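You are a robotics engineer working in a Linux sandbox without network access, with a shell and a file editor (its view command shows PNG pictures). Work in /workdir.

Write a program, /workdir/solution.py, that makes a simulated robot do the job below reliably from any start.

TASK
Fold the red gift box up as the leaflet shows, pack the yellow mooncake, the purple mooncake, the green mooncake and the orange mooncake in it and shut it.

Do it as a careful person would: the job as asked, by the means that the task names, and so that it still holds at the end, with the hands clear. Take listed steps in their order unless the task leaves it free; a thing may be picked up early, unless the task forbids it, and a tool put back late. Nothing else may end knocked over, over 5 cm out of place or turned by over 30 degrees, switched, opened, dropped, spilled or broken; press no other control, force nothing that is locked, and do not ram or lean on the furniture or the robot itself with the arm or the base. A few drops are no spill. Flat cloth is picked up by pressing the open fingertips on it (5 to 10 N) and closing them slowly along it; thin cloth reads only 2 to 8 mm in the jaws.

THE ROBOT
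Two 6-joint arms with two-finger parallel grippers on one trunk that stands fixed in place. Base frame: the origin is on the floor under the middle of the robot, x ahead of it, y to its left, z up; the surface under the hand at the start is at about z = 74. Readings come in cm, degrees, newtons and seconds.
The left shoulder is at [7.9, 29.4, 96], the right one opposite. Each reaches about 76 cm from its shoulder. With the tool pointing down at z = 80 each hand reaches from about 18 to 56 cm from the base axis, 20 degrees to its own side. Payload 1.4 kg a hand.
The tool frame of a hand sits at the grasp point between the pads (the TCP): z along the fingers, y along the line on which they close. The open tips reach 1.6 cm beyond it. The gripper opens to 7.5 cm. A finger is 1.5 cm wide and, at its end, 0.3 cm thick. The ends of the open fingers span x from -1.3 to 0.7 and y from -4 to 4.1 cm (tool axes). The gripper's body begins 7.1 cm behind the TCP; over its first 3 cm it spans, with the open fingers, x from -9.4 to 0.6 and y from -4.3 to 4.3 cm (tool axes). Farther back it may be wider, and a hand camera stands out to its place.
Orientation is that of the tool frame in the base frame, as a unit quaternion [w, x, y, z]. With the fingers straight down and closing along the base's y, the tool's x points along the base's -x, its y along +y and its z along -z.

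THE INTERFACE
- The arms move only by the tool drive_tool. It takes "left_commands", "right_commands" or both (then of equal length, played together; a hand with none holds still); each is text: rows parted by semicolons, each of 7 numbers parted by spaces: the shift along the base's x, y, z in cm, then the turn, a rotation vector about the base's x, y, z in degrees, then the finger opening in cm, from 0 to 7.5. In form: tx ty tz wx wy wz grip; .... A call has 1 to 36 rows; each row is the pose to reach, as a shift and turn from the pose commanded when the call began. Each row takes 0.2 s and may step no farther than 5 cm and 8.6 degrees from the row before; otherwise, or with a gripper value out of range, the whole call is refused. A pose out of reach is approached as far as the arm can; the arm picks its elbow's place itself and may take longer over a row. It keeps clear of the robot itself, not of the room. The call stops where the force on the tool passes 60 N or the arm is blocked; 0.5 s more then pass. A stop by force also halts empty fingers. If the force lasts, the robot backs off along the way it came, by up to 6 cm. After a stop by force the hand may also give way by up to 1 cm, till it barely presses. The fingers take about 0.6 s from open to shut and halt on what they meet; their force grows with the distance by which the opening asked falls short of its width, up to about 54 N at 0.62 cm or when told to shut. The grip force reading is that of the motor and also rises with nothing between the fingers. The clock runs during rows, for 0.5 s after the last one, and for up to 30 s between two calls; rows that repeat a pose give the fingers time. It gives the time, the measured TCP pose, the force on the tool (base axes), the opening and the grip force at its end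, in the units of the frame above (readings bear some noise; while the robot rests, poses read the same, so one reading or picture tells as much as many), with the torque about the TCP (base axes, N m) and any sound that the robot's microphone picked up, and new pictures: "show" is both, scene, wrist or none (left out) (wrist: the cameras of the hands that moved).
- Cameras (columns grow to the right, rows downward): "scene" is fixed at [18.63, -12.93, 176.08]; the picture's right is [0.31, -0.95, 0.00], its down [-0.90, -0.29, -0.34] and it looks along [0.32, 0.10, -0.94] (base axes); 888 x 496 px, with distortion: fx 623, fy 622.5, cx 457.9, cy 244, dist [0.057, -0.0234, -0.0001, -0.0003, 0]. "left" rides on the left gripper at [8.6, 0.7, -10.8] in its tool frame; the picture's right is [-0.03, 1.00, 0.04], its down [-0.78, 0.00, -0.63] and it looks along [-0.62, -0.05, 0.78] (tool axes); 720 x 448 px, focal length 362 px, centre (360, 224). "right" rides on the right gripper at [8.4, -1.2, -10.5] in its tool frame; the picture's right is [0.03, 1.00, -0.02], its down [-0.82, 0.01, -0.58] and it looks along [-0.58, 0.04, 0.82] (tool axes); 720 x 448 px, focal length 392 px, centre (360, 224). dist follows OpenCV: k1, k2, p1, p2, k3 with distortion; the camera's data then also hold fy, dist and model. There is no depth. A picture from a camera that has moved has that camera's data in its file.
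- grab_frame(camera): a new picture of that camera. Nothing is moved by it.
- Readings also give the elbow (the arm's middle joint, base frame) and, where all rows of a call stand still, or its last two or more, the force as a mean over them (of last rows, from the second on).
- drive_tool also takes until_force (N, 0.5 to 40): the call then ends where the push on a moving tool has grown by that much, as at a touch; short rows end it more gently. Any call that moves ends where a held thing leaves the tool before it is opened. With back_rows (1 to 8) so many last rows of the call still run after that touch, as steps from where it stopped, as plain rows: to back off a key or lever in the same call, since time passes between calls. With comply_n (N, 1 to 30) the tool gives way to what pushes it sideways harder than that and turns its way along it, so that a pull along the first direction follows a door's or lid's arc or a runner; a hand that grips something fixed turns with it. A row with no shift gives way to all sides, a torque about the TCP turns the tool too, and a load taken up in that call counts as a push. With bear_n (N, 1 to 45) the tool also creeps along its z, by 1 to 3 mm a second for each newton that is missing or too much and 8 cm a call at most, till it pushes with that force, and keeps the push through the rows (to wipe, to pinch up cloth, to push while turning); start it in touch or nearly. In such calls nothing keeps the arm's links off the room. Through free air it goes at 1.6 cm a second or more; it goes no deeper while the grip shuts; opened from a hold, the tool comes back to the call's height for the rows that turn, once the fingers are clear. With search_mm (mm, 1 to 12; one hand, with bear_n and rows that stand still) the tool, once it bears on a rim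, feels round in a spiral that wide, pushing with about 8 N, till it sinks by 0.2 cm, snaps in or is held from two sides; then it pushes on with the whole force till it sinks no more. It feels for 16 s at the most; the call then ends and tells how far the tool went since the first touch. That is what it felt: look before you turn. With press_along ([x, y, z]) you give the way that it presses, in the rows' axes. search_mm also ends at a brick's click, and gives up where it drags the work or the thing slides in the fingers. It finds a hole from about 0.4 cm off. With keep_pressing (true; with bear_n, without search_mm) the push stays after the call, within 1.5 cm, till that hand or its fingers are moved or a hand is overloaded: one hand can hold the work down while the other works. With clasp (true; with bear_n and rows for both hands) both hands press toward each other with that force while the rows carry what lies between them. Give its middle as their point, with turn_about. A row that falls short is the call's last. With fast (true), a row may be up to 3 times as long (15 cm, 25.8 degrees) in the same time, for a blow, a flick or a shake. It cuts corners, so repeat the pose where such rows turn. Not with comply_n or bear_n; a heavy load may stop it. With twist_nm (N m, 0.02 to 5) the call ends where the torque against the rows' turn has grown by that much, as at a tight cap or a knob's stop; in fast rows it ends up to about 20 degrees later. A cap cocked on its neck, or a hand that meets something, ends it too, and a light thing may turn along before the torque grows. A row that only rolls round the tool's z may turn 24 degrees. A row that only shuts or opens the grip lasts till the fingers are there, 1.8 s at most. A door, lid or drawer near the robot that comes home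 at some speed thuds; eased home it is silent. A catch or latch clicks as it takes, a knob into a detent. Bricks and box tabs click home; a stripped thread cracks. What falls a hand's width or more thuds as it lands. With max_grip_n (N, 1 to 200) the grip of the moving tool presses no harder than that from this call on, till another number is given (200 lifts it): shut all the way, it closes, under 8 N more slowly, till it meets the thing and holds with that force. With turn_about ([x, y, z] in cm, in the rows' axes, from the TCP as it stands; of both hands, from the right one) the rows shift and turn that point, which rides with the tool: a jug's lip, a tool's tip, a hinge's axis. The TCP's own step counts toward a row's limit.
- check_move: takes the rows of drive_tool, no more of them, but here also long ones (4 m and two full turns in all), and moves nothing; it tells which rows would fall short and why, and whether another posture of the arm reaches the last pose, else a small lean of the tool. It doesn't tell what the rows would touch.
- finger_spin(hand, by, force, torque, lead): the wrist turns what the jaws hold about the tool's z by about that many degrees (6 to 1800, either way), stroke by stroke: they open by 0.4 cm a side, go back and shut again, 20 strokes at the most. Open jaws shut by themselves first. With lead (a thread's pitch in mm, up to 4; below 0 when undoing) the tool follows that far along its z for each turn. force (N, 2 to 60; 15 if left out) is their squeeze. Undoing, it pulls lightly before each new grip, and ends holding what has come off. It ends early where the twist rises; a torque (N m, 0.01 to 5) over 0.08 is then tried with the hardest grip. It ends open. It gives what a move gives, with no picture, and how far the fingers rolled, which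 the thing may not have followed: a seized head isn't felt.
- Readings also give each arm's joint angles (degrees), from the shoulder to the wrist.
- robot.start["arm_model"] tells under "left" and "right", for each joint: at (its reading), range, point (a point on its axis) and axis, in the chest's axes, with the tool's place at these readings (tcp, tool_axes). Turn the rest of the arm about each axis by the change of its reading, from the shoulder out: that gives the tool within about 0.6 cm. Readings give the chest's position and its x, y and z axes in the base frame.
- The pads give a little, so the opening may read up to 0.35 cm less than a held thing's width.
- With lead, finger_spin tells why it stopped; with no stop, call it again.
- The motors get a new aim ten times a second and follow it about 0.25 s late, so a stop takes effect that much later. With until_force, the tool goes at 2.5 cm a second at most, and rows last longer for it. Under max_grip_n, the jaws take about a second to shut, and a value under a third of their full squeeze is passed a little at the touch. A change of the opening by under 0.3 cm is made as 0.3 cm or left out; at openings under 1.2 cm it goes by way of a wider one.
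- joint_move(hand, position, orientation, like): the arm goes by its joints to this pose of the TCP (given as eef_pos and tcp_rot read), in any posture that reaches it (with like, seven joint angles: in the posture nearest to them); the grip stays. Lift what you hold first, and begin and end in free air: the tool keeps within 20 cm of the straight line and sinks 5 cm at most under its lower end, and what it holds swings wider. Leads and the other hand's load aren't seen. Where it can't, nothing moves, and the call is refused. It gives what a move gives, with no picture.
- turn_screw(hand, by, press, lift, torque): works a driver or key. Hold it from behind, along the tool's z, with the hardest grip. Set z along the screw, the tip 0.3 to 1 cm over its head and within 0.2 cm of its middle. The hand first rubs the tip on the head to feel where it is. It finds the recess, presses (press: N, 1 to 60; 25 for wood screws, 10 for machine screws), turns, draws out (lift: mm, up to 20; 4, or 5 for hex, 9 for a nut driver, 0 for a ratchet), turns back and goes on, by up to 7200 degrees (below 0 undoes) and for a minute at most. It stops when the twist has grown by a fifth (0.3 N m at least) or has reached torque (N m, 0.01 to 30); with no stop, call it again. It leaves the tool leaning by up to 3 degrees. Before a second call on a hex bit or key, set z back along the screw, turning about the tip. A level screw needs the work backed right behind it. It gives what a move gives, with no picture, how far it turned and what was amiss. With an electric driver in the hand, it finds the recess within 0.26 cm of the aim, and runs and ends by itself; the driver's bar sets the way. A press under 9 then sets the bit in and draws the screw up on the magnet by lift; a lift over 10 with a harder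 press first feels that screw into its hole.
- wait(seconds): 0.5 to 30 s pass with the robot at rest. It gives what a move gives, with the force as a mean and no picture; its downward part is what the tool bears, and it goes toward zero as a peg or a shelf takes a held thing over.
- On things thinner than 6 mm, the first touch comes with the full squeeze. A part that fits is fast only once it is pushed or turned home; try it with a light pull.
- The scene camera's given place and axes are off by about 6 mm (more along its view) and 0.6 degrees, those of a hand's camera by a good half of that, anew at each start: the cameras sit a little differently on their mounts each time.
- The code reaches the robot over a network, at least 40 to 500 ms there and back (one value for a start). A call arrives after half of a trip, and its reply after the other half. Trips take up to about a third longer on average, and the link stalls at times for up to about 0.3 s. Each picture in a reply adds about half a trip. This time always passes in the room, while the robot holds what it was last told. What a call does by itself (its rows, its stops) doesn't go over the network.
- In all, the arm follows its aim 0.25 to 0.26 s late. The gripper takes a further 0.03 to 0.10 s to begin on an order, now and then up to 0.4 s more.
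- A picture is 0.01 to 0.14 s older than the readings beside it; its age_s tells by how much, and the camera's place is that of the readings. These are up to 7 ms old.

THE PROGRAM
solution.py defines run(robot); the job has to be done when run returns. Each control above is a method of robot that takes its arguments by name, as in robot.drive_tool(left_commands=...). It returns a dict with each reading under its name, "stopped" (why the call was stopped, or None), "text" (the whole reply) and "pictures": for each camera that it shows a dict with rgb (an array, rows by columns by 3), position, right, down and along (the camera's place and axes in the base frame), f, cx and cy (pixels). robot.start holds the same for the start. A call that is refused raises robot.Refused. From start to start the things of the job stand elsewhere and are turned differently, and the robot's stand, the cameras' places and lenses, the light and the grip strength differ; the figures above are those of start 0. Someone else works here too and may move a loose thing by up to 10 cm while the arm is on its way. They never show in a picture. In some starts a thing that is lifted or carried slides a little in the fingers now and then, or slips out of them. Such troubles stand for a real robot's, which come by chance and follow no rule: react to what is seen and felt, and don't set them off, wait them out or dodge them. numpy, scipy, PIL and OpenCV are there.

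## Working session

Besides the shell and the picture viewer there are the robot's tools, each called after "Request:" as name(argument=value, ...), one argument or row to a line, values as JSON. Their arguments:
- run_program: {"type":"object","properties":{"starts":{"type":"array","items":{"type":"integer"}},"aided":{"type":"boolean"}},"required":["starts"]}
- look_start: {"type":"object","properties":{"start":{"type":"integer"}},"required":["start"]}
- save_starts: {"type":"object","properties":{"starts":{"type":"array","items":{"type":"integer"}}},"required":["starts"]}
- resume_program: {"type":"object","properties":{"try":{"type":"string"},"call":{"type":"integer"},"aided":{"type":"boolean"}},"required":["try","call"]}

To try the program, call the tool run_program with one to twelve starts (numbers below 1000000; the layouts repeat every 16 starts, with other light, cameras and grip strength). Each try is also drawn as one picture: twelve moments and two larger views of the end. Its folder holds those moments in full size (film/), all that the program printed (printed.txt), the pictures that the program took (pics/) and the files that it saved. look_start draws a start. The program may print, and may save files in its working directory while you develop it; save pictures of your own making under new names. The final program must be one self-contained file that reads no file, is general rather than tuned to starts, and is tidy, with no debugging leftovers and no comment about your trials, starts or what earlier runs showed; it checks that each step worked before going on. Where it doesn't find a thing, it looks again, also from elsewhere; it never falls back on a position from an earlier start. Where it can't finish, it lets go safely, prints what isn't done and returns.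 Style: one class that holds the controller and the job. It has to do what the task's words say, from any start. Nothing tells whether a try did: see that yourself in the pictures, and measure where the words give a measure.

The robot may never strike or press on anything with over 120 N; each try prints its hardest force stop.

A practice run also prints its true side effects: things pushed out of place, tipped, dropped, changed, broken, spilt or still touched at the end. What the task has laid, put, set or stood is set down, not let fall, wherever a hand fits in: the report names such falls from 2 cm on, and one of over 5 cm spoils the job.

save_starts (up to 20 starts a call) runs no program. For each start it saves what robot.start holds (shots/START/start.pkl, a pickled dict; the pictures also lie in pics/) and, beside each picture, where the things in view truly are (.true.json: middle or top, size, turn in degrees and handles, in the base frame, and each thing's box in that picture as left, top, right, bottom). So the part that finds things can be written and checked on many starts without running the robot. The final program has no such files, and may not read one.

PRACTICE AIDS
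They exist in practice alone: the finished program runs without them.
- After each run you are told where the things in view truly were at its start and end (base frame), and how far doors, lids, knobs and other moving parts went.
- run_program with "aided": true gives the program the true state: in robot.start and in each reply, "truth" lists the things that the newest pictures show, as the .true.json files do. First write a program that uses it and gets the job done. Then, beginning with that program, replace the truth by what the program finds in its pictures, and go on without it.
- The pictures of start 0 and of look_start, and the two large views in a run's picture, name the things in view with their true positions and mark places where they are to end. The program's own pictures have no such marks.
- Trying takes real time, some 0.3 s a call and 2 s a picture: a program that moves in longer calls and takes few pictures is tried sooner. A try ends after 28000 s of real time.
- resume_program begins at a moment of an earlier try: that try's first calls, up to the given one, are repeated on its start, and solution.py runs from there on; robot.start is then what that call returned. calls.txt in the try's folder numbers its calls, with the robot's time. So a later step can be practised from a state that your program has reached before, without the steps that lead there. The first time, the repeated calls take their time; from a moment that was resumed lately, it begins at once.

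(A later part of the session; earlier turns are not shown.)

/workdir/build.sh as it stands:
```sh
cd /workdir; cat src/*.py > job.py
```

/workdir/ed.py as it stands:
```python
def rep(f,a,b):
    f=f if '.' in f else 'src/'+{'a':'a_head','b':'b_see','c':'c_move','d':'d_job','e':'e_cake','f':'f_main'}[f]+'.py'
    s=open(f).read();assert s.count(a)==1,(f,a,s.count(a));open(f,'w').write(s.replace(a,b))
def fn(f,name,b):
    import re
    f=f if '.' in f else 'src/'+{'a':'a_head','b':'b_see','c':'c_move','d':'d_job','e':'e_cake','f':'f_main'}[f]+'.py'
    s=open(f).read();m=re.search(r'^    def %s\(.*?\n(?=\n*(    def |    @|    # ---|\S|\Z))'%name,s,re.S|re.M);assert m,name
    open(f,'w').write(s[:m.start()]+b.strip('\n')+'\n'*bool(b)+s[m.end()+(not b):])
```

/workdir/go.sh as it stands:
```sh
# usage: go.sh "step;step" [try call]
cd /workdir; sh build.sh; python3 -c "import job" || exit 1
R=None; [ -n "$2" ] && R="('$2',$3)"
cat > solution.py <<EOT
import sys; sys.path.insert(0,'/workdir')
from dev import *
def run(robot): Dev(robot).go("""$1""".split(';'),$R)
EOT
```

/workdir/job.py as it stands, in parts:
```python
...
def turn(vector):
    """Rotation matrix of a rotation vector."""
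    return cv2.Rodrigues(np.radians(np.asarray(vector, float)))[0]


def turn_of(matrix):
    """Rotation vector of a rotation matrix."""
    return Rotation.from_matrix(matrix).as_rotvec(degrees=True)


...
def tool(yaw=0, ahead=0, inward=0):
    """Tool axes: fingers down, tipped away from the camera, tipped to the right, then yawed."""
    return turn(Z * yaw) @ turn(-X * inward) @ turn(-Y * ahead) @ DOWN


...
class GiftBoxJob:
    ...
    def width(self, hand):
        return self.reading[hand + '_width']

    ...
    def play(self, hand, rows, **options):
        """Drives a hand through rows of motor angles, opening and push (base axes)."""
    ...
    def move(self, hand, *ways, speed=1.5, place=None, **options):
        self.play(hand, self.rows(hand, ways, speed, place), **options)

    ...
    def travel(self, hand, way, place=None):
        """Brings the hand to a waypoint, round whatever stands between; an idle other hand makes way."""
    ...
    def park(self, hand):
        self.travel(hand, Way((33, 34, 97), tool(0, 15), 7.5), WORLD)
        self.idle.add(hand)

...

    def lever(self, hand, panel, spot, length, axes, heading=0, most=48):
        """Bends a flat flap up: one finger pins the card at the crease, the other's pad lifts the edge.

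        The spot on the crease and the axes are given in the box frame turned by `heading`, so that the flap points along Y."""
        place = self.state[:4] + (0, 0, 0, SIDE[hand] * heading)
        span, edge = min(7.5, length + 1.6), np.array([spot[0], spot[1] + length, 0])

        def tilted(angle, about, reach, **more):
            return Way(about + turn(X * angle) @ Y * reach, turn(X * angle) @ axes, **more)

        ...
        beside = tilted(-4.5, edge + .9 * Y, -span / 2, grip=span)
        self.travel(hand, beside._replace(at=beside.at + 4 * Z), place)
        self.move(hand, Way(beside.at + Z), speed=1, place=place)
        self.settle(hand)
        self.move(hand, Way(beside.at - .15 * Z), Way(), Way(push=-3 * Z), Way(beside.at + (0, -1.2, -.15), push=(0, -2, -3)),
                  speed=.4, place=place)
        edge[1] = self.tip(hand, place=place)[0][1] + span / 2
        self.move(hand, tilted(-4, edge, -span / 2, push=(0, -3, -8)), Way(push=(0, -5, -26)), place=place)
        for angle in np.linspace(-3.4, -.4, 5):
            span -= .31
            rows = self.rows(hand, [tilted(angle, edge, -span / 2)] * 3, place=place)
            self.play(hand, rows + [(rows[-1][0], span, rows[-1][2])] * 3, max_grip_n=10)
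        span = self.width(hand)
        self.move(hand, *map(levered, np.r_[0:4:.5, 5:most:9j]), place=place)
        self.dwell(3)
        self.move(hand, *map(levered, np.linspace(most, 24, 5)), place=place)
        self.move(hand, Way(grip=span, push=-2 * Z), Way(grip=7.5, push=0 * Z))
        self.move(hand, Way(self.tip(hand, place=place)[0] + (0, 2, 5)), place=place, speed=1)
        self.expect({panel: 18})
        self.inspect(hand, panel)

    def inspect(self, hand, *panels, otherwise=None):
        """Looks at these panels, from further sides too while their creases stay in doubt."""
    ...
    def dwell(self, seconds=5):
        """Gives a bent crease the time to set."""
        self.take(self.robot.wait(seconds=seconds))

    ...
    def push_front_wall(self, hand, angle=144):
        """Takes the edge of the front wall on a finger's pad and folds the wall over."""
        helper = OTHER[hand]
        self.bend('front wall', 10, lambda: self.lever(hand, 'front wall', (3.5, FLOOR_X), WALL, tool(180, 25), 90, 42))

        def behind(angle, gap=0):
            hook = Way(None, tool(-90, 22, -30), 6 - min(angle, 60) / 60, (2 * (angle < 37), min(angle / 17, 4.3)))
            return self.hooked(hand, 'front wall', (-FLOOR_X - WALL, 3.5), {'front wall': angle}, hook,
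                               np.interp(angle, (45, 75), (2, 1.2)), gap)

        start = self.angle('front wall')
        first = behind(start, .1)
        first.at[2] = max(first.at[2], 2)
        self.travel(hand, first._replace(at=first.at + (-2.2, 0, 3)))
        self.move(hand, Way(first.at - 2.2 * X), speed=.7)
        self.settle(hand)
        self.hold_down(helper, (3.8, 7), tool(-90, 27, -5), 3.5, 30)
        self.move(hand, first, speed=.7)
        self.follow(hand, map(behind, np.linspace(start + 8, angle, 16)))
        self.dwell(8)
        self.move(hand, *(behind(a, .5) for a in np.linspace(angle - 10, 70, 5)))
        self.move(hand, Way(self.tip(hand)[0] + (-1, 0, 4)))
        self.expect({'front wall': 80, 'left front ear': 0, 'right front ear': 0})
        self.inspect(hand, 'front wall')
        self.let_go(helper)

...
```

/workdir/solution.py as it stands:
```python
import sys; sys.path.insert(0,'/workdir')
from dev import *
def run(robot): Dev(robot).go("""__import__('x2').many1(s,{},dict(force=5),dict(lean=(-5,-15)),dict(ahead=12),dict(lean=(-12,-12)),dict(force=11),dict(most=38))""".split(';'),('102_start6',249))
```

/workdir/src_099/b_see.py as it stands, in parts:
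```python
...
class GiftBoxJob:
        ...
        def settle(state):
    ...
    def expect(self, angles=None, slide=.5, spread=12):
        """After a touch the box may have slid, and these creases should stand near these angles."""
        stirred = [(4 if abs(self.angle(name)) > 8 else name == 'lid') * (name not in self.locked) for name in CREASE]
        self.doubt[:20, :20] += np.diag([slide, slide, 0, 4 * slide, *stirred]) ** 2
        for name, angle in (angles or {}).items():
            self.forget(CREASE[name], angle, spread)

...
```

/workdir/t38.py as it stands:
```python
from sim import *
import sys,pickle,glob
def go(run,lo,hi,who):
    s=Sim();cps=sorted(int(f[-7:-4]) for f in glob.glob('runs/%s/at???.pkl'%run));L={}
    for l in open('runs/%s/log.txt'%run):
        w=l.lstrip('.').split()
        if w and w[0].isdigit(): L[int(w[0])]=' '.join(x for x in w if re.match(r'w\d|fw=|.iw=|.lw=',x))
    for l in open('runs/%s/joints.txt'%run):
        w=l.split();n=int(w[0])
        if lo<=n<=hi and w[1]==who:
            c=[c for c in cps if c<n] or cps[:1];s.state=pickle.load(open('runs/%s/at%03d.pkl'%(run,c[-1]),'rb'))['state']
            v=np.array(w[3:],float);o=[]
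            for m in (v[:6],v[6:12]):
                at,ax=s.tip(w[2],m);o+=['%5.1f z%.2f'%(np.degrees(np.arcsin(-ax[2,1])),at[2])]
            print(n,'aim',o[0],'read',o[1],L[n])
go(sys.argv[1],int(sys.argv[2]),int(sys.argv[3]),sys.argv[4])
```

Request:
resume_program(
  try="102_start6",
  call=249,
  aided=true,
)

```text
start 6: the program ran to its end; ended at 422 s after 0 calls; force stops 0; side effects: moon box is still touched; picture: runs/107_start6/film.png
truly, at the start (base frame, cm): red gift box middle [45.2, 13.5, 73.2], turned -53.0 degrees; yellow mooncake middle [69.6, -20.7, 74.2], turned 40.0 degrees; red gift box inside top [45.5, 13.8, 73.4], turned -53.0 degrees; purple mooncake middle [53.0, 46.9, 74.2], turned -135.0 degrees; green mooncake middle [58.6, -10.8, 74.2], turned 88.0 degrees; orange mooncake middle [39.5, 40.7, 74.2], turned -163.0 degrees; red gift box left inner wall middle [33.1, 29.3, 73.2], turned to 0.0 degrees (shut 90.0, open 0.0); red gift box left wall top middle [35.2, 26.6, 73.2], turned to 0.0 degrees (shut 90.0, open 0.0); red gift box left outer wall middle [37.3, 23.8, 73.2], turned to 0.0 degrees (shut 90.0, open 0.0); red gift box left back ear middle [45.2, 29.1, 73.2], turned to 0.0 degrees (shut 90.0, open 0.0); red gift box left front ear middle [30.2, 17.6, 73.2], turned to -0.0 degrees (shut 90.0, open 0.0); red gift box left lid wing middle [53.6, 33.9, 73.2], turned to 0.0 degrees (shut 90.0, open 0.0)
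truly, at the end (base frame, cm): red gift box middle [45.2, 3.1, 73.2], turned -90.0 degrees; yellow mooncake middle [55.1, -34.0, 74.2], turned -6.0 degrees; red gift box inside top [45.6, 3.1, 73.4], turned -90.0 degrees; purple mooncake middle [39.2, 55.0, 74.2], turned -143.0 degrees; green mooncake middle [65.9, -29.8, 74.2], turned 1.0 degrees; orange mooncake middle [28.2, 58.1, 74.2], turned -129.0 degrees; red gift box front wall middle [35.7, 3.2, 73.2], turned to 0.1 degrees (shut 90.0, open 0.0); red gift box right front ear middle [35.7, -9.1, 73.3], turned to 0.4 degrees (shut 90.0, open 0.0); red gift box right outer wall middle [45.1, -9.9, 73.2], turned to 0.2 degrees (shut 90.0, open 0.0); red gift box left lid wing middle [55.8, 13.9, 85.3], turned to 22.7 degrees (shut 90.0, open 0.0); red gift box back wall middle [52.8, 3.1, 76.2], turned to 67.2 degrees (shut 90.0, open 0.0); red gift box right wall top middle [45.1, -13.3, 73.3], turned to -0.0 degrees (shut 90.0, open 0.0); red gift box lid middle [56.5, 3.1, 84.8], turned to -0.2 degrees (shut 90.0, open 0.0); red gift box right back ear middle [52.7, -9.3, 76.0], turned to 0.0 degrees (shut 90.0, open 0.0); red gift box tuck flap middle [60.0, 3.0, 93.1], turned to 0.1 degrees (shut 90.0, open 0.0); red gift box right inner wall middle [45.0, -16.8, 73.3], turned to -0.0 degrees (shut 90.0, open 0.0)
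truly, parts that move: red gift box left inner wall turns from 90 (shut) to 0 (open) degrees: 0 at the start, 0 to 0 on the way, 0 at the end; red gift box left wall top turns from 90 (shut) to 0 (open) degrees: 0 at the start, 0 to 0 on the way, 0 at the end; red gift box left outer wall turns from 90 (shut) to 0 (open) degrees: 0 at the start, 0 to 0 on the way, 0 at the end; red gift box left back ear turns from 90 (shut) to 0 (open) degrees: 0 at the start, 0 to 0 on the way, 0 at the end; red gift box left front ear turns from 90 (shut) to 0 (open) degrees: -0 at the start, -0 to -0 on the way, -0 at the end; red gift box left lid wing turns from 90 (shut) to 0 (open) degrees: 0 at the start, 0 to 22.7 on the way, 22.7 at the end; red gift box front wall turns from 90 (shut) to 0 (open) degrees: 0.1 at the start, 0.1 to 0.1 on the way, 0.1 at the end; red gift box right front ear turns from 90 (shut) to 0 (open) degrees: 0.4 at the start, 0.4 to 0.4 on the way, 0.4 at the end
```

```bash
cd /workdir && grep -h "RES\|EXC\|!!" runs/107*/log.txt | cut -c1-200
```

```text
EXC Unfinished('the left hand has no free way') [('many1', 51), ('one', 40), ('travel', 942)]
```

```bash
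cd /workdir && sh go.sh "s.park('right');__import__('x2').many1(s,{},dict(force=5),dict(lean=(-5,-15)),dict(ahead=12),dict(lean=(-12,-12)),dict(force=11),dict(most=38))" 102_start5 190
```

```text
(no output)
```

Request:
resume_program(
  try="102_start5",
  call=190,
  aided=true,
)

```text
start 5: the program ran to its end; ended at 343 s after 10 calls; force stops 0; side effects: moon box is still touched; picture: runs/108_start5/film.png
truly, at the start (base frame, cm): red gift box middle [32.4, -5.8, 75.0], turned -108.0 degrees; yellow mooncake middle [38.5, 33.1, 76.0], turned -167.0 degrees; red gift box inside top [32.7, -5.9, 75.1], turned -108.0 degrees; purple mooncake middle [34.0, -49.9, 76.0], turned 70.0 degrees; green mooncake middle [47.4, -32.9, 76.0], turned -75.0 degrees; orange mooncake middle [50.1, 15.8, 76.0], turned 141.0 degrees; red gift box left front ear middle [27.2, 8.9, 75.0], turned to -0.0 degrees (shut 90.0, open 0.0); red gift box left wall top middle [37.5, 9.9, 75.0], turned to 0.0 degrees (shut 90.0, open 0.0); red gift box left outer wall middle [36.4, 6.5, 75.0], turned to 0.0 degrees (shut 90.0, open 0.0); red gift box left inner wall middle [38.5, 13.1, 75.0], turned to 0.0 degrees (shut 90.0, open 0.0); red gift box right wall top middle [27.2, -21.5, 75.0], turned to 0.0 degrees (shut 90.0, open 0.0); red gift box right inner wall middle [26.2, -24.7, 75.0], turned to 0.0 degrees (shut 90.0, open 0.0); red gift box right outer wall middle [28.3, -18.2, 75.0], turned to 0.0 degrees (shut 90.0, open 0.0); red gift box right back ear middle [37.5, -20.5, 75.0], turned to 0.0 degrees (shut 90.0, open 0.0); red gift box left back ear middle [45.1, 3.0, 75.0], turned to 0.0 degrees (shut 90.0, open 0.0); red gift box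 front wall middle [23.3, -2.9, 75.0], turned to 0.0 degrees (shut 90.0, open 0.0)
truly, at the end (base frame, cm): red gift box middle [42.7, -0.3, 75.0], turned -93.0 degrees; yellow mooncake middle [38.5, 33.1, 76.0], turned -167.0 degrees; red gift box inside top [43.1, -0.3, 75.1], turned -93.0 degrees; purple mooncake middle [34.0, -49.9, 76.0], turned 70.0 degrees; green mooncake middle [46.5, -42.4, 76.0], turned -108.0 degrees; orange mooncake middle [50.1, 34.3, 76.0], turned 95.0 degrees; red gift box front wall middle [33.2, 0.2, 75.0], turned to 0.0 degrees (shut 90.0, open 0.0); red gift box back wall middle [50.8, -0.7, 77.7], turned to 58.7 degrees (shut 90.0, open 0.0); red gift box right back ear middle [50.1, -13.0, 77.6], turned to 0.0 degrees (shut 90.0, open 0.0); red gift box right outer wall middle [42.1, -13.3, 75.0], turned to 0.0 degrees (shut 90.0, open 0.0); red gift box left front ear middle [33.9, 12.5, 75.0], turned to 0.0 degrees (shut 90.0, open 0.0); red gift box right wall top middle [41.9, -16.8, 75.0], turned to 0.0 degrees (shut 90.0, open 0.0); red gift box lid middle [55.6, -0.9, 85.7], turned to 0.1 degrees (shut 90.0, open 0.0); red gift box right lid wing middle [55.1, -11.9, 85.8], turned to 0.0 degrees (shut 90.0, open 0.0); red gift box left outer wall middle [43.3, 12.7, 75.0], turned to 0.0 degrees (shut 90.0, open 0.0); red gift box right inner wall middle [41.8, -20.2, 75.0], turned to -0.0 degrees (shut 90.0, open 0.0)
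truly, parts that move: red gift box left front ear turns from 90 (shut) to 0 (open) degrees: -0 at the start, -0 to -0 on the way, 0 at the end; red gift box left wall top turns from 90 (shut) to 0 (open) degrees: 0 at the start, 0 to 0 on the way, -0 at the end; red gift box left outer wall turns from 90 (shut) to 0 (open) degrees: 0 at the start, 0 to 0 on the way, 0 at the end; red gift box left inner wall turns from 90 (shut) to 0 (open) degrees: 0 at the start, 0 to 0 on the way, -0 at the end; red gift box right wall top turns from 90 (shut) to 0 (open) degrees: 0 at the start, 0 to 0 on the way, 0 at the end; red gift box right inner wall turns from 90 (shut) to 0 (open) degrees: 0 at the start, 0 to 0 on the way, -0 at the end; red gift box right outer wall turns from 90 (shut) to 0 (open) degrees: 0 at the start, 0 to 0 on the way, 0 at the end; red gift box right back ear turns from 90 (shut) to 0 (open) degrees: 0 at the start, 0 to 0 on the way, 0 at the end
```

```bash
cd /workdir && grep -h "RES\|EXC\|!!" runs/108*/log.txt | cut -c1-200
```

```text
   !! {'right hand out of reach, approached as far as the arm can': 'row 12 (row 12: the arm would meet the other arm; short by 0.7 cm and 1.0 degrees)'}
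   !! {'right hand out of reach, approached as far as the arm can': 'row 1 (row 1: the arm would meet the other arm; short by 3.8 cm and 6.0 degrees)'}
   !! {'right hand out of reach, approached as far as the arm can': 'row 1 (row 1: the arm would meet the other arm; short by 3.8 cm and 6.0 degrees)'}
   !! {'right hand out of reach, approached as far as the arm can': 'row 1 (row 1: the arm would meet the other arm; short by 3.8 cm and 6.0 degrees)'}
EXC Unfinished('the right hand was stopped: row 1 (row 1: the arm would meet the other arm; short by 3.8 cm and 6.0 degrees)') [('many1', 51), ('one', 41), ('hold_down', 988), ('move', 872), ('play', 
```

```bash
cd /workdir && cat > e5.py <<'EOF'
from ed import *
rep('d','''        for angle in np.linspace(-3.4, -.4, 5):
            span -= .31
            rows = self.rows(hand, [tilted(angle, edge, -span / 2)] * 3, place=place)
            self.play(hand, rows + [(rows[-1][0], span, rows[-1][2])] * 3, max_grip_n=10)
        span = self.width(hand)
        self.move(hand, *map(levered, np.r_[0:4:.5, 5:most:9j]), place=place)
''','''        steps = list(np.linspace(-2.2, -.2, 5))     # the jaws close bit by bit as the load passes to the inner finger
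        for angle in np.arange(-3.5, 8, .5):
            self.move(hand, tilted(angle, edge, -span / 2), Way(), place=place)
            while steps and turn_of(self.tip(hand, place=place)[1] @ axes.T)[0] > steps[0]:
                self.play(hand, [(self.aim[hand], self.grip[hand] - .31, self.push[hand])] * 2, max_grip_n=10)
                span, steps = self.width(hand), steps[1:]
            if not steps:
                break
        self.move(hand, *map(levered, np.r_[angle:angle + 4:.5, angle + 5:most:9j]), place=place)
''')
rep('d',"(3.5, FLOOR_X), WALL, tool(180, 25), 90, 42)","(6, FLOOR_X), WALL, tool(180, 4), 90, 38)")
EOF
python3 e5.py; sh go.sh "s.lever('left', 'front wall', (6, FLOOR_X), WALL, tool(180, 4), 90, 38)" 102_start5 190
```

```text
(no output)
```

Request:
resume_program(
  try="102_start5",
  call=190,
  aided=true,
)

```text
start 5: the program ran to its end; ended at 386 s after 32 calls; force stops 0; side effects: none; picture: runs/109_start5/film.png
truly, at the start (base frame, cm): red gift box middle [32.4, -5.8, 75.0], turned -108.0 degrees; yellow mooncake middle [38.5, 33.1, 76.0], turned -167.0 degrees; red gift box inside top [32.7, -5.9, 75.1], turned -108.0 degrees; purple mooncake middle [34.0, -49.9, 76.0], turned 70.0 degrees; green mooncake middle [47.4, -32.9, 76.0], turned -75.0 degrees; orange mooncake middle [50.1, 15.8, 76.0], turned 141.0 degrees; red gift box left front ear middle [27.2, 8.9, 75.0], turned to -0.0 degrees (shut 90.0, open 0.0); red gift box left wall top middle [37.5, 9.9, 75.0], turned to 0.0 degrees (shut 90.0, open 0.0); red gift box left outer wall middle [36.4, 6.5, 75.0], turned to 0.0 degrees (shut 90.0, open 0.0); red gift box left inner wall middle [38.5, 13.1, 75.0], turned to 0.0 degrees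 (shut 90.0, open 0.0); red gift box right wall top middle [27.2, -21.5, 75.0], turned to 0.0 degrees (shut 90.0, open 0.0); red gift box right inner wall middle [26.2, -24.7, 75.0], turned to 0.0 degrees (shut 90.0, open 0.0); red gift box right outer wall middle [28.3, -18.2, 75.0], turned to 0.0 degrees (shut 90.0, open 0.0); red gift box right back ear middle [37.5, -20.5, 75.0], turned to 0.0 degrees (shut 90.0, open 0.0); red gift box left back ear middle [45.1, 3.0, 75.0], turned to 0.0 degrees (shut 90.0, open 0.0); red gift box front wall middle [23.3, -2.9, 75.0], turned to 0.0 degrees (shut 90.0, open 0.0)
truly, at the end (base frame, cm): red gift box middle [43.1, -0.3, 75.0], turned -93.0 degrees; red gift box inside top [43.5, -0.3, 75.1], turned -93.0 degrees; purple mooncake middle [34.0, -49.9, 76.0], turned 70.0 degrees; green mooncake middle [46.5, -42.4, 76.0], turned -108.0 degrees; orange mooncake middle [50.1, 34.3, 76.0], turned 95.0 degrees; red gift box left front ear middle [34.5, 12.6, 75.7], turned to 0.0 degrees (shut 90.0, open 0.0); red gift box front wall middle [33.7, 0.3, 75.8], turned to 14.5 degrees (shut 90.0, open 0.0); red gift box left outer wall middle [43.8, 12.7, 75.0], turned to 0.0 degrees (shut 90.0, open 0.0); red gift box left wall top middle [44.0, 16.2, 75.0], turned to -0.0 degrees (shut 90.0, open 0.0); red gift box left inner wall middle [44.2, 19.6, 75.0], turned to -0.0 degrees (shut 90.0, open 0.0); red gift box right front ear middle [33.0, -12.1, 75.7], turned to 0.2 degrees (shut 90.0, open 0.0); red gift box left back ear middle [51.7, 11.6, 77.6], turned to 1.0 degrees (shut 90.0, open 0.0); red gift box left lid wing middle [56.0, 9.8, 86.2], turned to 24.8 degrees (shut 90.0, open 0.0); red gift box back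 wall middle [51.1, -0.8, 77.6], turned to 57.8 degrees (shut 90.0, open 0.0); red gift box right inner wall middle [41.9, -20.2, 75.0], turned to -0.0 degrees (shut 90.0, open 0.0); red gift box lid middle [56.1, -1.1, 85.6], turned to 0.0 degrees (shut 90.0, open 0.0)
truly, parts that move: red gift box left front ear turns from 90 (shut) to 0 (open) degrees: -0 at the start, -0 to -0 on the way, 0 at the end; red gift box left wall top turns from 90 (shut) to 0 (open) degrees: 0 at the start, 0 to 0 on the way, -0 at the end; red gift box left outer wall turns from 90 (shut) to 0 (open) degrees: 0 at the start, 0 to 0 on the way, 0 at the end; red gift box left inner wall turns from 90 (shut) to 0 (open) degrees: 0 at the start, 0 to 0 on the way, -0 at the end; red gift box right wall top turns from 90 (shut) to 0 (open) degrees: 0 at the start, 0 to 0 on the way, 0 at the end; red gift box right inner wall turns from 90 (shut) to 0 (open) degrees: 0 at the start, 0 to 0 on the way, -0 at the end; red gift box right outer wall turns from 90 (shut) to 0 (open) degrees: 0 at the start, 0 to 0 on the way, 0 at the end; red gift box right back ear turns from 90 (shut) to 0 (open) degrees: 0 at the start, 0 to 0 on the way, 0 at the end
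```

```bash
cd /workdir && python3 t38.py 109_start5 190 300 lever; tail -2 runs/109*/log.txt | cut -c1-200; sh go.sh "s.lever('left', 'front wall', (6, FLOOR_X), WALL, tool(180, 4), 90, 38)" 102_start6 249
```

```text
194 aim  -4.5 z1.33 read  -4.6 z1.24 w7.5
198 aim  -4.5 z0.17 read  -3.4 z0.12 w7.5
199 aim  -4.0 z0.29 read  -2.8 z-0.10 w7.5
200 aim  -3.5 z0.26 read  -2.4 z-0.14 w7.5
201 aim  -3.0 z0.23 read  -1.8 z-0.14 w7.5
202 aim  -3.0 z0.23 read  -1.7 z-0.16 w7.3
203 aim  -3.0 z0.23 read  -1.5 z-0.23 w7.0
204 aim  -2.5 z0.18 read  -1.5 z-0.23 w7.0
205 aim  -2.0 z0.15 read  -1.5 z-0.20 w7.0
206 aim  -1.5 z0.12 read  -1.4 z-0.23 w7.0
207 aim  -1.0 z0.09 read  -0.9 z-0.22 w7.0
208 aim  -1.0 z0.09 read  -1.0 z-0.19 w7.0
209 aim  -0.5 z0.06 read  -0.9 z-0.17 w7.0
210 aim  -0.0 z0.03 read  -0.5 z-0.18 w7.0
211 aim  -0.0 z0.03 read  -0.5 z-0.17 w7.0
212 aim   0.5 z-0.00 read  -0.4 z-0.19 w7.0
213 aim   1.0 z-0.03 read  -0.1 z-0.13 w7.0
214 aim   1.0 z-0.03 read  -0.1 z-0.13 w7.0
215 aim  34.3 z2.46 read  33.6 z1.66 w6.1 fw=36
217 aim  24.0 z1.74 read  23.1 z1.14 w5.7 fw=15
218 aim  24.0 z1.74 read  25.3 z1.97 w7.4
219 aim  24.0 z6.97 read  24.5 z6.94 w7.5
 222 OBS ls 0.93 -0.3,-0.3,-0.1,-0.3 fw=14 bw=57 llw=24 0.5s
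END 222 t385 box(43.1 -0.3 75.0 -3 t0) yel(38.5 33.1 76.0 -167 t0) pur(34.0 -49.9 76.0 70 t0) gre(46.5 -42.4 76.0 -108 t0) ora(50.1 34.3 76.0 95 t0) fw=14 bw=58 llw=25
```

```bash
cd /workdir && python3 - <<'EOF'
from ed import *
rep('d',"tool(180, 4), 90, 38)","tool(180, 4), 90)")
rep('d',"axes, heading=0, most=48):","axes, heading=0):")
rep('d',"angle + 5:most:9j","angle + 5:48:9j")
rep('d',"np.linspace(most, 24, 5)","np.linspace(48, 24, 5)")
EOF
sh go.sh "s.push_front_wall('left')" 102_start6 249
```

```text
(no output)
```

Request:
resume_program(
  try="102_start6",
  call=249,
  aided=true,
)

```text
start 6: the program ran to its end; ended at 605 s after 124 calls; force stops 0; side effects: none; picture: runs/110_start6/film.png
truly, at the start (base frame, cm): red gift box middle [45.2, 13.5, 73.2], turned -53.0 degrees; yellow mooncake middle [69.6, -20.7, 74.2], turned 40.0 degrees; red gift box inside top [45.5, 13.8, 73.4], turned -53.0 degrees; purple mooncake middle [53.0, 46.9, 74.2], turned -135.0 degrees; green mooncake middle [58.6, -10.8, 74.2], turned 88.0 degrees; orange mooncake middle [39.5, 40.7, 74.2], turned -163.0 degrees; red gift box left inner wall middle [33.1, 29.3, 73.2], turned to 0.0 degrees (shut 90.0, open 0.0); red gift box left wall top middle [35.2, 26.6, 73.2], turned to 0.0 degrees (shut 90.0, open 0.0); red gift box left outer wall middle [37.3, 23.8, 73.2], turned to 0.0 degrees (shut 90.0, open 0.0); red gift box left back ear middle [45.2, 29.1, 73.2], turned to 0.0 degrees (shut 90.0, open 0.0); red gift box left front ear middle [30.2, 17.6, 73.2], turned to -0.0 degrees (shut 90.0, open 0.0); red gift box left lid wing middle [53.6, 33.9, 73.2], turned to 0.0 degrees (shut 90.0, open 0.0)
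truly, at the end (base frame, cm): red gift box middle [54.4, 3.2, 73.2], turned -88.0 degrees; yellow mooncake middle [55.1, -34.0, 74.2], turned -6.0 degrees; red gift box inside top [54.8, 3.2, 73.4], turned -88.0 degrees; purple mooncake middle [39.2, 55.0, 74.2], turned -143.0 degrees; green mooncake middle [65.9, -29.8, 74.2], turned 1.0 degrees; orange mooncake middle [28.2, 58.1, 74.2], turned -129.0 degrees; red gift box left front ear middle [44.6, 15.2, 73.2], turned to 0.0 degrees (shut 90.0, open 0.0); red gift box front wall middle [44.9, 2.9, 73.2], turned to 0.0 degrees (shut 90.0, open 0.0); red gift box left outer wall middle [54.0, 16.2, 73.2], turned to 0.0 degrees (shut 90.0, open 0.0); red gift box left wall top middle [53.9, 19.6, 73.2], turned to -0.0 degrees (shut 90.0, open 0.0); red gift box left inner wall middle [53.8, 23.1, 73.2], turned to 0.0 degrees (shut 90.0, open 0.0); red gift box right front ear middle [45.4, -9.5, 73.3], turned to 0.4 degrees (shut 90.0, open 0.0); red gift box left back ear middle [61.8, 15.8, 75.9], turned to 1.0 degrees (shut 90.0, open 0.0); red gift box left lid wing middle [65.8, 14.4, 84.8], turned to 22.5 degrees (shut 90.0, open 0.0); red gift box back wall middle [62.3, 3.4, 76.0], turned to 61.5 degrees (shut 90.0, open 0.0); red gift box lid middle [66.8, 3.6, 84.2], turned to -0.3 degrees (shut 90.0, open 0.0)
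truly, parts that move: red gift box left inner wall turns from 90 (shut) to 0 (open) degrees: 0 at the start, 0 to 0 on the way, 0 at the end; red gift box left wall top turns from 90 (shut) to 0 (open) degrees: 0 at the start, 0 to 0 on the way, -0 at the end; red gift box left outer wall turns from 90 (shut) to 0 (open) degrees: 0 at the start, 0 to 0 on the way, 0 at the end; red gift box left back ear turns from 90 (shut) to 0 (open) degrees: 0 at the start, 0 to 1.1 on the way, 1 at the end; red gift box left front ear turns from 90 (shut) to 0 (open) degrees: -0 at the start, -0 to -0 on the way, 0 at the end; red gift box left lid wing turns from 90 (shut) to 0 (open) degrees: 0 at the start, 0 to 22.7 on the way, 22.5 at the end; red gift box front wall turns from 90 (shut) to 0 (open) degrees: 0.1 at the start, 0 to 0.5 on the way, 0 at the end; red gift box right front ear turns from 90 (shut) to 0 (open) degrees: 0.4 at the start, 0.4 to 0.4 on the way, 0.4 at the end
```

```bash
cd /workdir && python3 t38.py 110_start6 190 300 lever | head -30; grep "OBS\|END\|EXC\|box(" runs/110*/log.txt | cut -c1-200 | head -20
```

```text
253 aim  -4.5 z1.30 read  -4.5 z1.17 w7.5
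256 aim  -4.5 z0.14 read  -4.0 z-0.16 w7.5
257 aim  -4.0 z0.26 read  -4.0 z-0.28 w7.5
258 aim  -3.5 z0.23 read  -3.8 z-0.27 w7.5
259 aim  -3.0 z0.20 read  -3.4 z-0.26 w7.5
260 aim  -2.5 z0.17 read  -3.2 z-0.29 w7.5
261 aim  -2.0 z0.13 read  -2.8 z-0.28 w7.5
262 aim  -1.5 z0.10 read  -2.6 z-0.24 w7.5
263 aim  -1.0 z0.07 read  -2.3 z-0.23 w7.5
264 aim  -0.5 z0.03 read  -2.0 z-0.22 w7.5
265 aim  -0.5 z0.03 read  -1.8 z-0.21 w7.5
266 aim  -0.0 z0.00 read  -1.6 z-0.21 w7.5
267 aim  -0.0 z0.00 read  -1.6 z-0.21 w7.5
268 aim   0.5 z-0.04 read  -1.2 z-0.19 w7.3
269 aim   1.0 z-0.06 read  -1.3 z-0.16 w7.3
270 aim   1.5 z-0.10 read  -1.2 z-0.17 w7.3
271 aim   2.0 z-0.13 read  -1.3 z-0.14 w7.2
272 aim   2.5 z-0.16 read  -1.3 z-0.17 w7.2
273 aim   3.0 z-0.19 read  -1.3 z-0.17 w7.2
274 aim   3.5 z-0.23 read  -1.3 z-0.16 w7.1
275 aim   4.0 z-0.26 read  -1.3 z-0.16 w7.1
276 aim   4.5 z-0.29 read  -1.3 z-0.15 w7.1
277 aim   5.0 z-0.32 read  -1.3 z-0.19 w7.1
278 aim   5.5 z-0.35 read  -1.3 z-0.19 w7.1
279 aim   6.0 z-0.39 read  -1.3 z-0.19 w7.1
280 aim   6.5 z-0.42 read  -1.3 z-0.18 w7.0
281 aim   7.0 z-0.46 read  -1.3 z-0.18 w7.0
282 aim   7.5 z-0.49 read  -1.3 z-0.21 w7.0
283 aim  33.1 z3.04 read  25.0 z1.64 w6.9
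285 aim  24.0 z1.81 read  15.6 z0.99 w6.9
 250 let_go r -6.1,4.7,7.0 e 0.4,-0.1,0.7 w2.6   box(45.1 3.9 73.2 -1 t0)
 264 lever l -9.2,5.8,-0.2 e -0.1,-0.2,-0.2 w7.5   box(45.4 3.8 73.2 -1 t0)
 268 lever l -8.5,5.8,-0.2 e 0.7,-0.2,-0.2 w7.3   box(46.2 3.7 73.2 -1 t0)
 271 lever l -7.9,5.7,-0.1 e 1.3,-0.3,-0.0 w7.2   box(46.7 3.7 73.2 -1 t0) bw=65
 272 lever l -7.7,5.7,-0.2 e 1.5,-0.3,-0.0 w7.2   box(47.0 3.6 73.2 -1 t0)
 274 lever l -7.1,5.6,-0.2 e 2.1,-0.4,0.1 w7.1   box(47.6 3.5 73.2 -1 t0)
 276 lever l -6.8,5.5,-0.2 e 2.4,-0.5,0.1 w7.1   box(47.9 3.5 73.2 -1 t0)
 277 lever l -6.6,5.5,-0.2 e 2.6,-0.5,0.1 w7.1   box(48.2 3.4 73.2 -1 t0)
 278 lever l -6.2,5.4,-0.2 e 3.0,-0.6,0.2 w7.1   box(48.5 3.3 73.2 -1 t0)
 280 lever l -5.7,5.2,-0.2 e 3.5,-0.8,0.2 w7.0   box(49.2 3.2 73.2 -1 t0)
 286 lever l -8.0,6.1,2.0 e 0.8,0.1,0.2 w7.5   box(48.8 3.5 73.2 -1 t0)
 290 OBS ls 0.95 -0.2,-0.7,-0.2,-0.3 bw=62 llw=22 0.5s
 302 lever l -9.6,5.7,-0.1 e -0.2,-0.3,-0.3 w7.0   box(48.5 3.5 73.2 -1 t0)
 306 lever l -9.4,5.7,-0.2 e 0.3,-0.3,-0.2 w7.0   box(48.9 3.5 73.2 -1 t0)
 309 lever l -8.9,5.7,-0.2 e 0.8,-0.3,-0.1 w6.9   box(49.3 3.4 73.2 -1 t0)
 311 lever l -8.3,5.6,-0.2 e 1.3,-0.4,-0.1 w6.9   box(49.8 3.3 73.2 -1 t0)
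 313 lever l -7.9,5.5,-0.1 e 1.8,-0.5,0.0 w6.9   box(50.2 3.2 73.2 -1 t0)
 315 lever l -7.4,5.5,-0.1 e 2.2,-0.5,0.1 w6.9   box(50.7 3.2 73.2 -1 t0)
 318 lever l -6.8,5.3,-0.2 e 2.9,-0.7,0.1 w6.9   box(51.3 3.0 73.2 0 t0)
 320 lever l -6.3,5.2,-0.1 e 3.4,-0.8,0.2 w6.9   box(51.8 3.0 73.2 0 t0)
```

```bash
cd /workdir && python3 - <<'EOF'
from ed import *
fn('d','lever','''    def lever(self, hand, panel, spot, length, axes, heading=0):
        """Bends a flat flap up: one finger pins the card at the crease, the other's pad lifts the edge.

        The spot on the crease and the axes are given in the box frame turned by `heading`, so that the flap points along Y."""
        place = self.state[:4] + (0, 0, 0, SIDE[hand] * heading)
        span, edge = min(7.5, length + 1.6), np.array([spot[0], spot[1] + length, 0])

        def tilted(angle, about, reach, **more):
            return Way(about + turn(X * angle) @ Y * reach, turn(X * angle) @ axes, **more)

        def levered(angle):
            return tilted(angle, edge - span * Y + CARD * Z, span / 2, push=-26 * Z)

        self.park(OTHER[hand])
        beside = tilted(-4.5, edge + .9 * Y, -span / 2, grip=span)
        self.travel(hand, beside._replace(at=beside.at + 4 * Z), place)
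        self.move(hand, Way(beside.at + Z), speed=1, place=place)
        self.settle(hand)
        self.contact[hand] = outer = Y @ axes * SIDE[hand] * span / 2
        self.move(hand, Way(beside.at - .15 * Z), Way(), Way(push=-3 * Z), Way(beside.at + (0, -1.6, -.15), push=(0, -2.5, -3)),
                  speed=.4, place=place)
        edge[1] = self.tip(hand, place=place)[0][1] + span / 2
        self.move(hand, tilted(-4, edge, -span / 2, push=(0, -2, -8)), Way(push=(0, -1.5, -26)), place=place)
        steps = list(np.linspace(-2.2, -.2, 5))     # the jaws close bit by bit as the load passes to the inner finger
        for angle in np.arange(-3.5, 6, .5):
            self.contact[hand] = outer * np.interp(angle, (-4, -.5), (1, -1))
            self.move(hand, tilted(angle, edge, -span / 2), Way(), place=place)
            while steps and max(turn_of(self.tip(hand, place=place)[1] @ axes.T)[0], angle - 5) > steps[0]:
                self.play(hand, [(self.aim[hand], self.grip[hand] - .31, self.push[hand])] * 2, max_grip_n=10)
                span, steps = self.width(hand), steps[1:]
            if not steps:
                break
        self.move(hand, *map(levered, np.r_[angle:angle + 4:.5, angle + 5:48:9j]), place=place)
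        self.dwell(3)
        self.move(hand, *map(levered, np.linspace(48, 24, 5)), place=place)
        self.move(hand, Way(grip=span, push=-2 * Z), Way(grip=7.5, push=0 * Z))
        self.move(hand, Way(self.tip(hand, place=place)[0] + (0, 2, 5)), place=place, speed=1)
        self.expect({panel: 18}, slide=2)
        self.inspect(hand, panel)
''')
EOF
grep -n "def expect" -A16 src/b_see.py; sh go.sh "s.push_front_wall('left');s.bend_side_flap('left');s.bend_side_flap('right')" 102_start6 249
```

```text
294:    def expect(self, angles=None, slide=.5, spread=12):
295-        """After a touch the box may have slid, and these creases should stand near these angles."""
296-        stirred = [(4 if abs(self.angle(name)) > 8 else name == 'lid') * (name not in self.locked) for name in CREASE]
297-        self.doubt[:20, :20] += np.diag([slide, slide, 0, 4 * slide, *stirred]) ** 2
298-        for name, angle in (angles or {}).items():
299-            self.forget(CREASE[name], angle, spread)
300-
301-    def find_blank(self, views, headings):
302-        """A first guess of where the box lies, from the views laid out on the table top."""
303-        ground = np.stack(np.meshgrid(np.arange(-30., 120), np.arange(-90., 90), self.state[2] + CARD, indexing='ij'), -1)[:, :, 0]
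304-        scores = np.zeros((len(headings), 76, 106))
305-        for view in views:
306-            pose = self.camera_pose(self.state, view)
307-            ray, ahead = self.state[:3] - pose[0], (ground - pose[0]) @ pose[1][:, 2] > 3
308-            plan = sample((view.red + .4) * view.free, project(view.picture, pose, ground)) * ahead
309-            for heading, score in zip(headings, scores):
310-                shape = np.zeros((75, 75), np.float32)
--
325:        def expected(state):
326-            tip, axes = true_links(state, hand, views[-1].motors)[3]
327-            return project(picture, self.camera_pose(state, views[-1]), corners @ axes.T + tip).ravel()
328-
329-        self.forget(JITTER[hand], 0, JITTER_SPREAD)
330-        seen = []
331-        for left, top in expected(self.state).reshape(2, 2).astype(int) - 50:
332-            window = bright[top:top + 115, left:left + 100]
333-            dark, ground = np.percentile(window[-15:], 12), np.percentile(window[:25], 30)
334-            _, labels = cv2.connectedComponents((window < (dark + ground) / 2).astype(np.uint8))
335-            rows, columns = np.nonzero(labels == 1 + np.bincount(labels[-1], minlength=2)[1:].argmax())
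336-            if ground < 1.6 * dark or not len(rows) or rows[0] == 0 or (rows < rows[0] + 3).sum() > 30:
337-                return False
338-            seen += [left + columns[rows < rows[0] + 3].mean(), top + rows[0] - .5]
339-        slope = np.zeros((4, len(self.state)))
340-        for i in np.r_[MOUNT[hand]]:
341-            slope[:, i] = (expected(self.state + .1 * np.eye(len(self.state))[i]) - expected(self.state)) * 10
```

Request:
resume_program(
  try="102_start6",
  call=249,
  aided=true,
)

```text
start 6: the program ran to its end; ended at 644 s after 118 calls; force stops 0; side effects: none; picture: runs/111_start6/film.png
truly, at the start (base frame, cm): red gift box middle [45.2, 13.5, 73.2], turned -53.0 degrees; yellow mooncake middle [69.6, -20.7, 74.2], turned 40.0 degrees; red gift box inside top [45.5, 13.8, 73.4], turned -53.0 degrees; purple mooncake middle [53.0, 46.9, 74.2], turned -135.0 degrees; green mooncake middle [58.6, -10.8, 74.2], turned 88.0 degrees; orange mooncake middle [39.5, 40.7, 74.2], turned -163.0 degrees; red gift box left inner wall middle [33.1, 29.3, 73.2], turned to 0.0 degrees (shut 90.0, open 0.0); red gift box left wall top middle [35.2, 26.6, 73.2], turned to 0.0 degrees (shut 90.0, open 0.0); red gift box left outer wall middle [37.3, 23.8, 73.2], turned to 0.0 degrees (shut 90.0, open 0.0); red gift box left back ear middle [45.2, 29.1, 73.2], turned to 0.0 degrees (shut 90.0, open 0.0); red gift box left front ear middle [30.2, 17.6, 73.2], turned to -0.0 degrees (shut 90.0, open 0.0); red gift box left lid wing middle [53.6, 33.9, 73.2], turned to 0.0 degrees (shut 90.0, open 0.0)
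truly, at the end (base frame, cm): red gift box middle [47.6, 4.0, 73.2], turned -104.0 degrees; yellow mooncake middle [55.1, -34.0, 74.2], turned -6.0 degrees; red gift box inside top [48.0, 3.9, 73.4], turned -104.0 degrees; purple mooncake middle [39.2, 55.0, 74.2], turned -143.0 degrees; green mooncake middle [65.9, -29.8, 74.2], turned 1.0 degrees; orange mooncake middle [28.2, 58.1, 74.2], turned -129.0 degrees; red gift box right inner wall middle [43.0, -15.0, 74.6], turned to 25.7 degrees (shut 90.0, open 0.0); red gift box right wall top middle [43.8, -12.0, 73.2], turned to 0.0 degrees (shut 90.0, open 0.0); red gift box right front ear middle [36.3, -5.9, 75.2], turned to 0.4 degrees (shut 90.0, open 0.0); red gift box right outer wall middle [44.6, -8.6, 73.2], turned to -0.0 degrees (shut 90.0, open 0.0); red gift box right lid wing middle [56.5, -9.5, 84.7], turned to 0.0 degrees (shut 90.0, open 0.0); red gift box right back ear middle [52.2, -9.8, 76.0], turned to 0.0 degrees (shut 90.0, open 0.0); red gift box left front ear middle [42.1, 18.1, 75.2], turned to 0.0 degrees (shut 90.0, open 0.0); red gift box front wall middle [39.1, 6.1, 75.3], turned to 40.7 degrees (shut 90.0, open 0.0); red gift box lid middle [59.0, 1.3, 84.6], turned to -0.2 degrees (shut 90.0, open 0.0); red gift box left inner wall middle [52.3, 23.1, 74.5], turned to 24.6 degrees (shut 90.0, open 0.0)
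truly, parts that move: red gift box left inner wall turns from 90 (shut) to 0 (open) degrees: 0 at the start, 0 to 49.2 on the way, 24.6 at the end; red gift box left wall top turns from 90 (shut) to 0 (open) degrees: 0 at the start, 0 to 7.2 on the way, 0.3 at the end; red gift box left outer wall turns from 90 (shut) to 0 (open) degrees: 0 at the start, -0.1 to 0 on the way, -0 at the end; red gift box left back ear turns from 90 (shut) to 0 (open) degrees: 0 at the start, 0 to 1.1 on the way, 1 at the end; red gift box left front ear turns from 90 (shut) to 0 (open) degrees: -0 at the start, -0 to -0 on the way, 0 at the end; red gift box left lid wing turns from 90 (shut) to 0 (open) degrees: 0 at the start, 0 to 22.7 on the way, 22.6 at the end; red gift box front wall turns from 90 (shut) to 0 (open) degrees: 0.1 at the start, 0 to 78.9 on the way, 40.7 at the end; red gift box right front ear turns from 90 (shut) to 0 (open) degrees: 0.4 at the start, 0.4 to 0.4 on the way, 0.4 at the end
```

```bash
cd /workdir && python3 t38.py 111_start6 190 500 lever | awk '{printf "%s/%s %s %s; ",$3,$6,$8,$9}' | cut -c1-2000; echo; grep "OBS\|END\|EXC\|box(" runs/111*/log.txt | cut -c1-200 | head -20
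```

```text
-4.5/-4.5 w7.5 ; -4.5/-3.6 w7.5 ; -4.0/-4.7 w7.5 ; -3.5/-4.4 w7.5 ; -3.0/-3.7 w7.5 ; -2.5/-3.0 w7.5 ; -2.0/-2.5 w7.5 ; -1.5/-1.4 w7.5 ; -1.5/-1.4 w7.5 ; -1.5/-1.4 w7.5 ; -1.0/-0.9 w7.5 ; -1.0/-0.7 w7.5 ; -1.0/-0.7 w7.5 ; -0.5/0.7 w7.5 fw=3; -0.5/0.7 w7.4 ; 33.0/33.0 w7.0 fw=43; 24.0/24.5 w6.9 fw=32; 24.0/23.9 w7.5 fw=21; 24.0/25.1 w7.5 ; 4.5/4.7 w7.5 ; 4.5/2.5 w7.5 ; 4.0/3.2 w7.5 ; 3.5/3.1 w7.5 ; 3.0/2.7 w7.5 ; 2.5/2.4 w7.5 ; 2.0/2.1 w7.5 ; 2.0/2.1 w7.3 ; 1.5/1.9 w7.3 ; 1.0/1.7 w7.2 ; 1.0/1.8 w6.9 ; 0.5/1.7 w6.8 ; 0.0/1.6 w6.8 ; -0.5/1.3 w6.8 ; -1.0/1.3 w6.8 ; -1.5/0.7 w6.8 ; -1.5/0.6 w6.6 ; -1.5/0.6 w6.6 ; -2.0/0.6 w6.6 ; -2.5/0.1 w6.6 ; -2.5/0.1 w6.6 ; -48.0/-45.5 w6.2 liw=44; -24.0/-23.0 w6.3 liw=27; -24.0/-23.4 w7.3 ; -24.0/-24.4 w7.3 ; 4.5/4.5 w7.5 ; 4.5/2.3 w7.5 ; 4.0/3.2 w7.5 ; 3.5/2.9 w7.5 ; 3.0/1.8 w7.5 ; 3.0/1.5 w7.2 ; 3.0/1.5 w6.8 ; 2.5/1.4 w6.8 ; 2.0/1.1 w6.8 ; 2.0/1.0 w6.6 ; 1.5/0.7 w6.6 ; 1.0/0.3 w6.6 ; 1.0/0.3 w6.6 ; 0.5/-0.6 w6.6 ; 0.5/-0.6 w6.6 ; -48.0/-46.7 w6.1 riw=52; -24.0/-24.4 w5.9 riw=27; -24.0/-25.0 w7.5 ; -24.0/-24.4 w7.5 ; 

 250 let_go r -6.1,4.7,7.0 e 0.4,-0.1,0.7 w2.6   box(45.1 3.9 73.2 -1 t0)
 273 lever l -9.1,6.1,2.0 e -0.3,0.1,0.2 w7.5   box(45.5 3.9 73.2 -1 t0) fw=21
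 277 OBS ls 0.95 0.0,-0.7,-0.2,-0.8 fw=21 bw=65 llw=22 0.4s
 289 follow l -6.2,3.6,5.4 e 0.1,0.1,-0.4 w5.2 F3.6  box(45.8 4.1 73.2 -3 t0) fw=60
 291 follow l -5.3,4.1,5.9 e -0.2,0.6,-0.5 w5.2 F4.2  box(46.3 4.2 73.2 -5 t0) fw=65
 293 follow l -4.1,4.3,5.9 e -0.3,0.8,-0.6 w5.2 F4.7  box(46.7 4.3 73.2 -7 t0) fw=74
 295 follow l -3.0,4.4,5.3 e -0.5,0.9,-0.9 w5.2 F5.7  box(47.1 4.3 73.2 -10 t0) fw=79
 297 follow l -2.6,4.6,3.9 e -1.3,1.1,-1.7 w5.2 F6.2  box(47.5 4.3 73.2 -12 t0) fw=71
 305 OBS ls 0.93 -0.1,-0.7,-0.2,0.2 fw=42 bw=64 llw=22 1.0s
 341 OBS ls 0.95 -0.0,-0.6,-0.2,-0.9 fw=41 bw=64 llw=23 liw=25 1.3s
 351 lever r -0.3,20.1,-0.1 e -0.6,0.6,-0.3 w6.8   box(47.5 4.0 73.2 -12 t0)
 362 lever r -0.3,20.3,1.3 e -0.6,0.5,-0.4 w5.9   box(47.6 3.7 73.2 -14 t0) bw=65 riw=27
 364 lever r 0.1,22.8,7.2 e -0.2,0.3,0.0 w7.5   box(47.6 4.0 73.2 -14 t0)
 367 OBS rs 0.96 -0.0,-0.5,-0.2,0.0 fw=41 bw=63 llw=22 liw=23 riw=26 0.9s
END 367 t643 box(47.6 4.0 73.2 -14 t0) yel(55.1 -34.0 74.2 -6 t0) pur(39.2 55.0 74.2 -143 t0) gre(65.9 -29.8 74.2 1 t0) ora(28.2 58.1 74.2 -129 t0) fw=41 llw=23 bw=65 riw=26 liw=25
```

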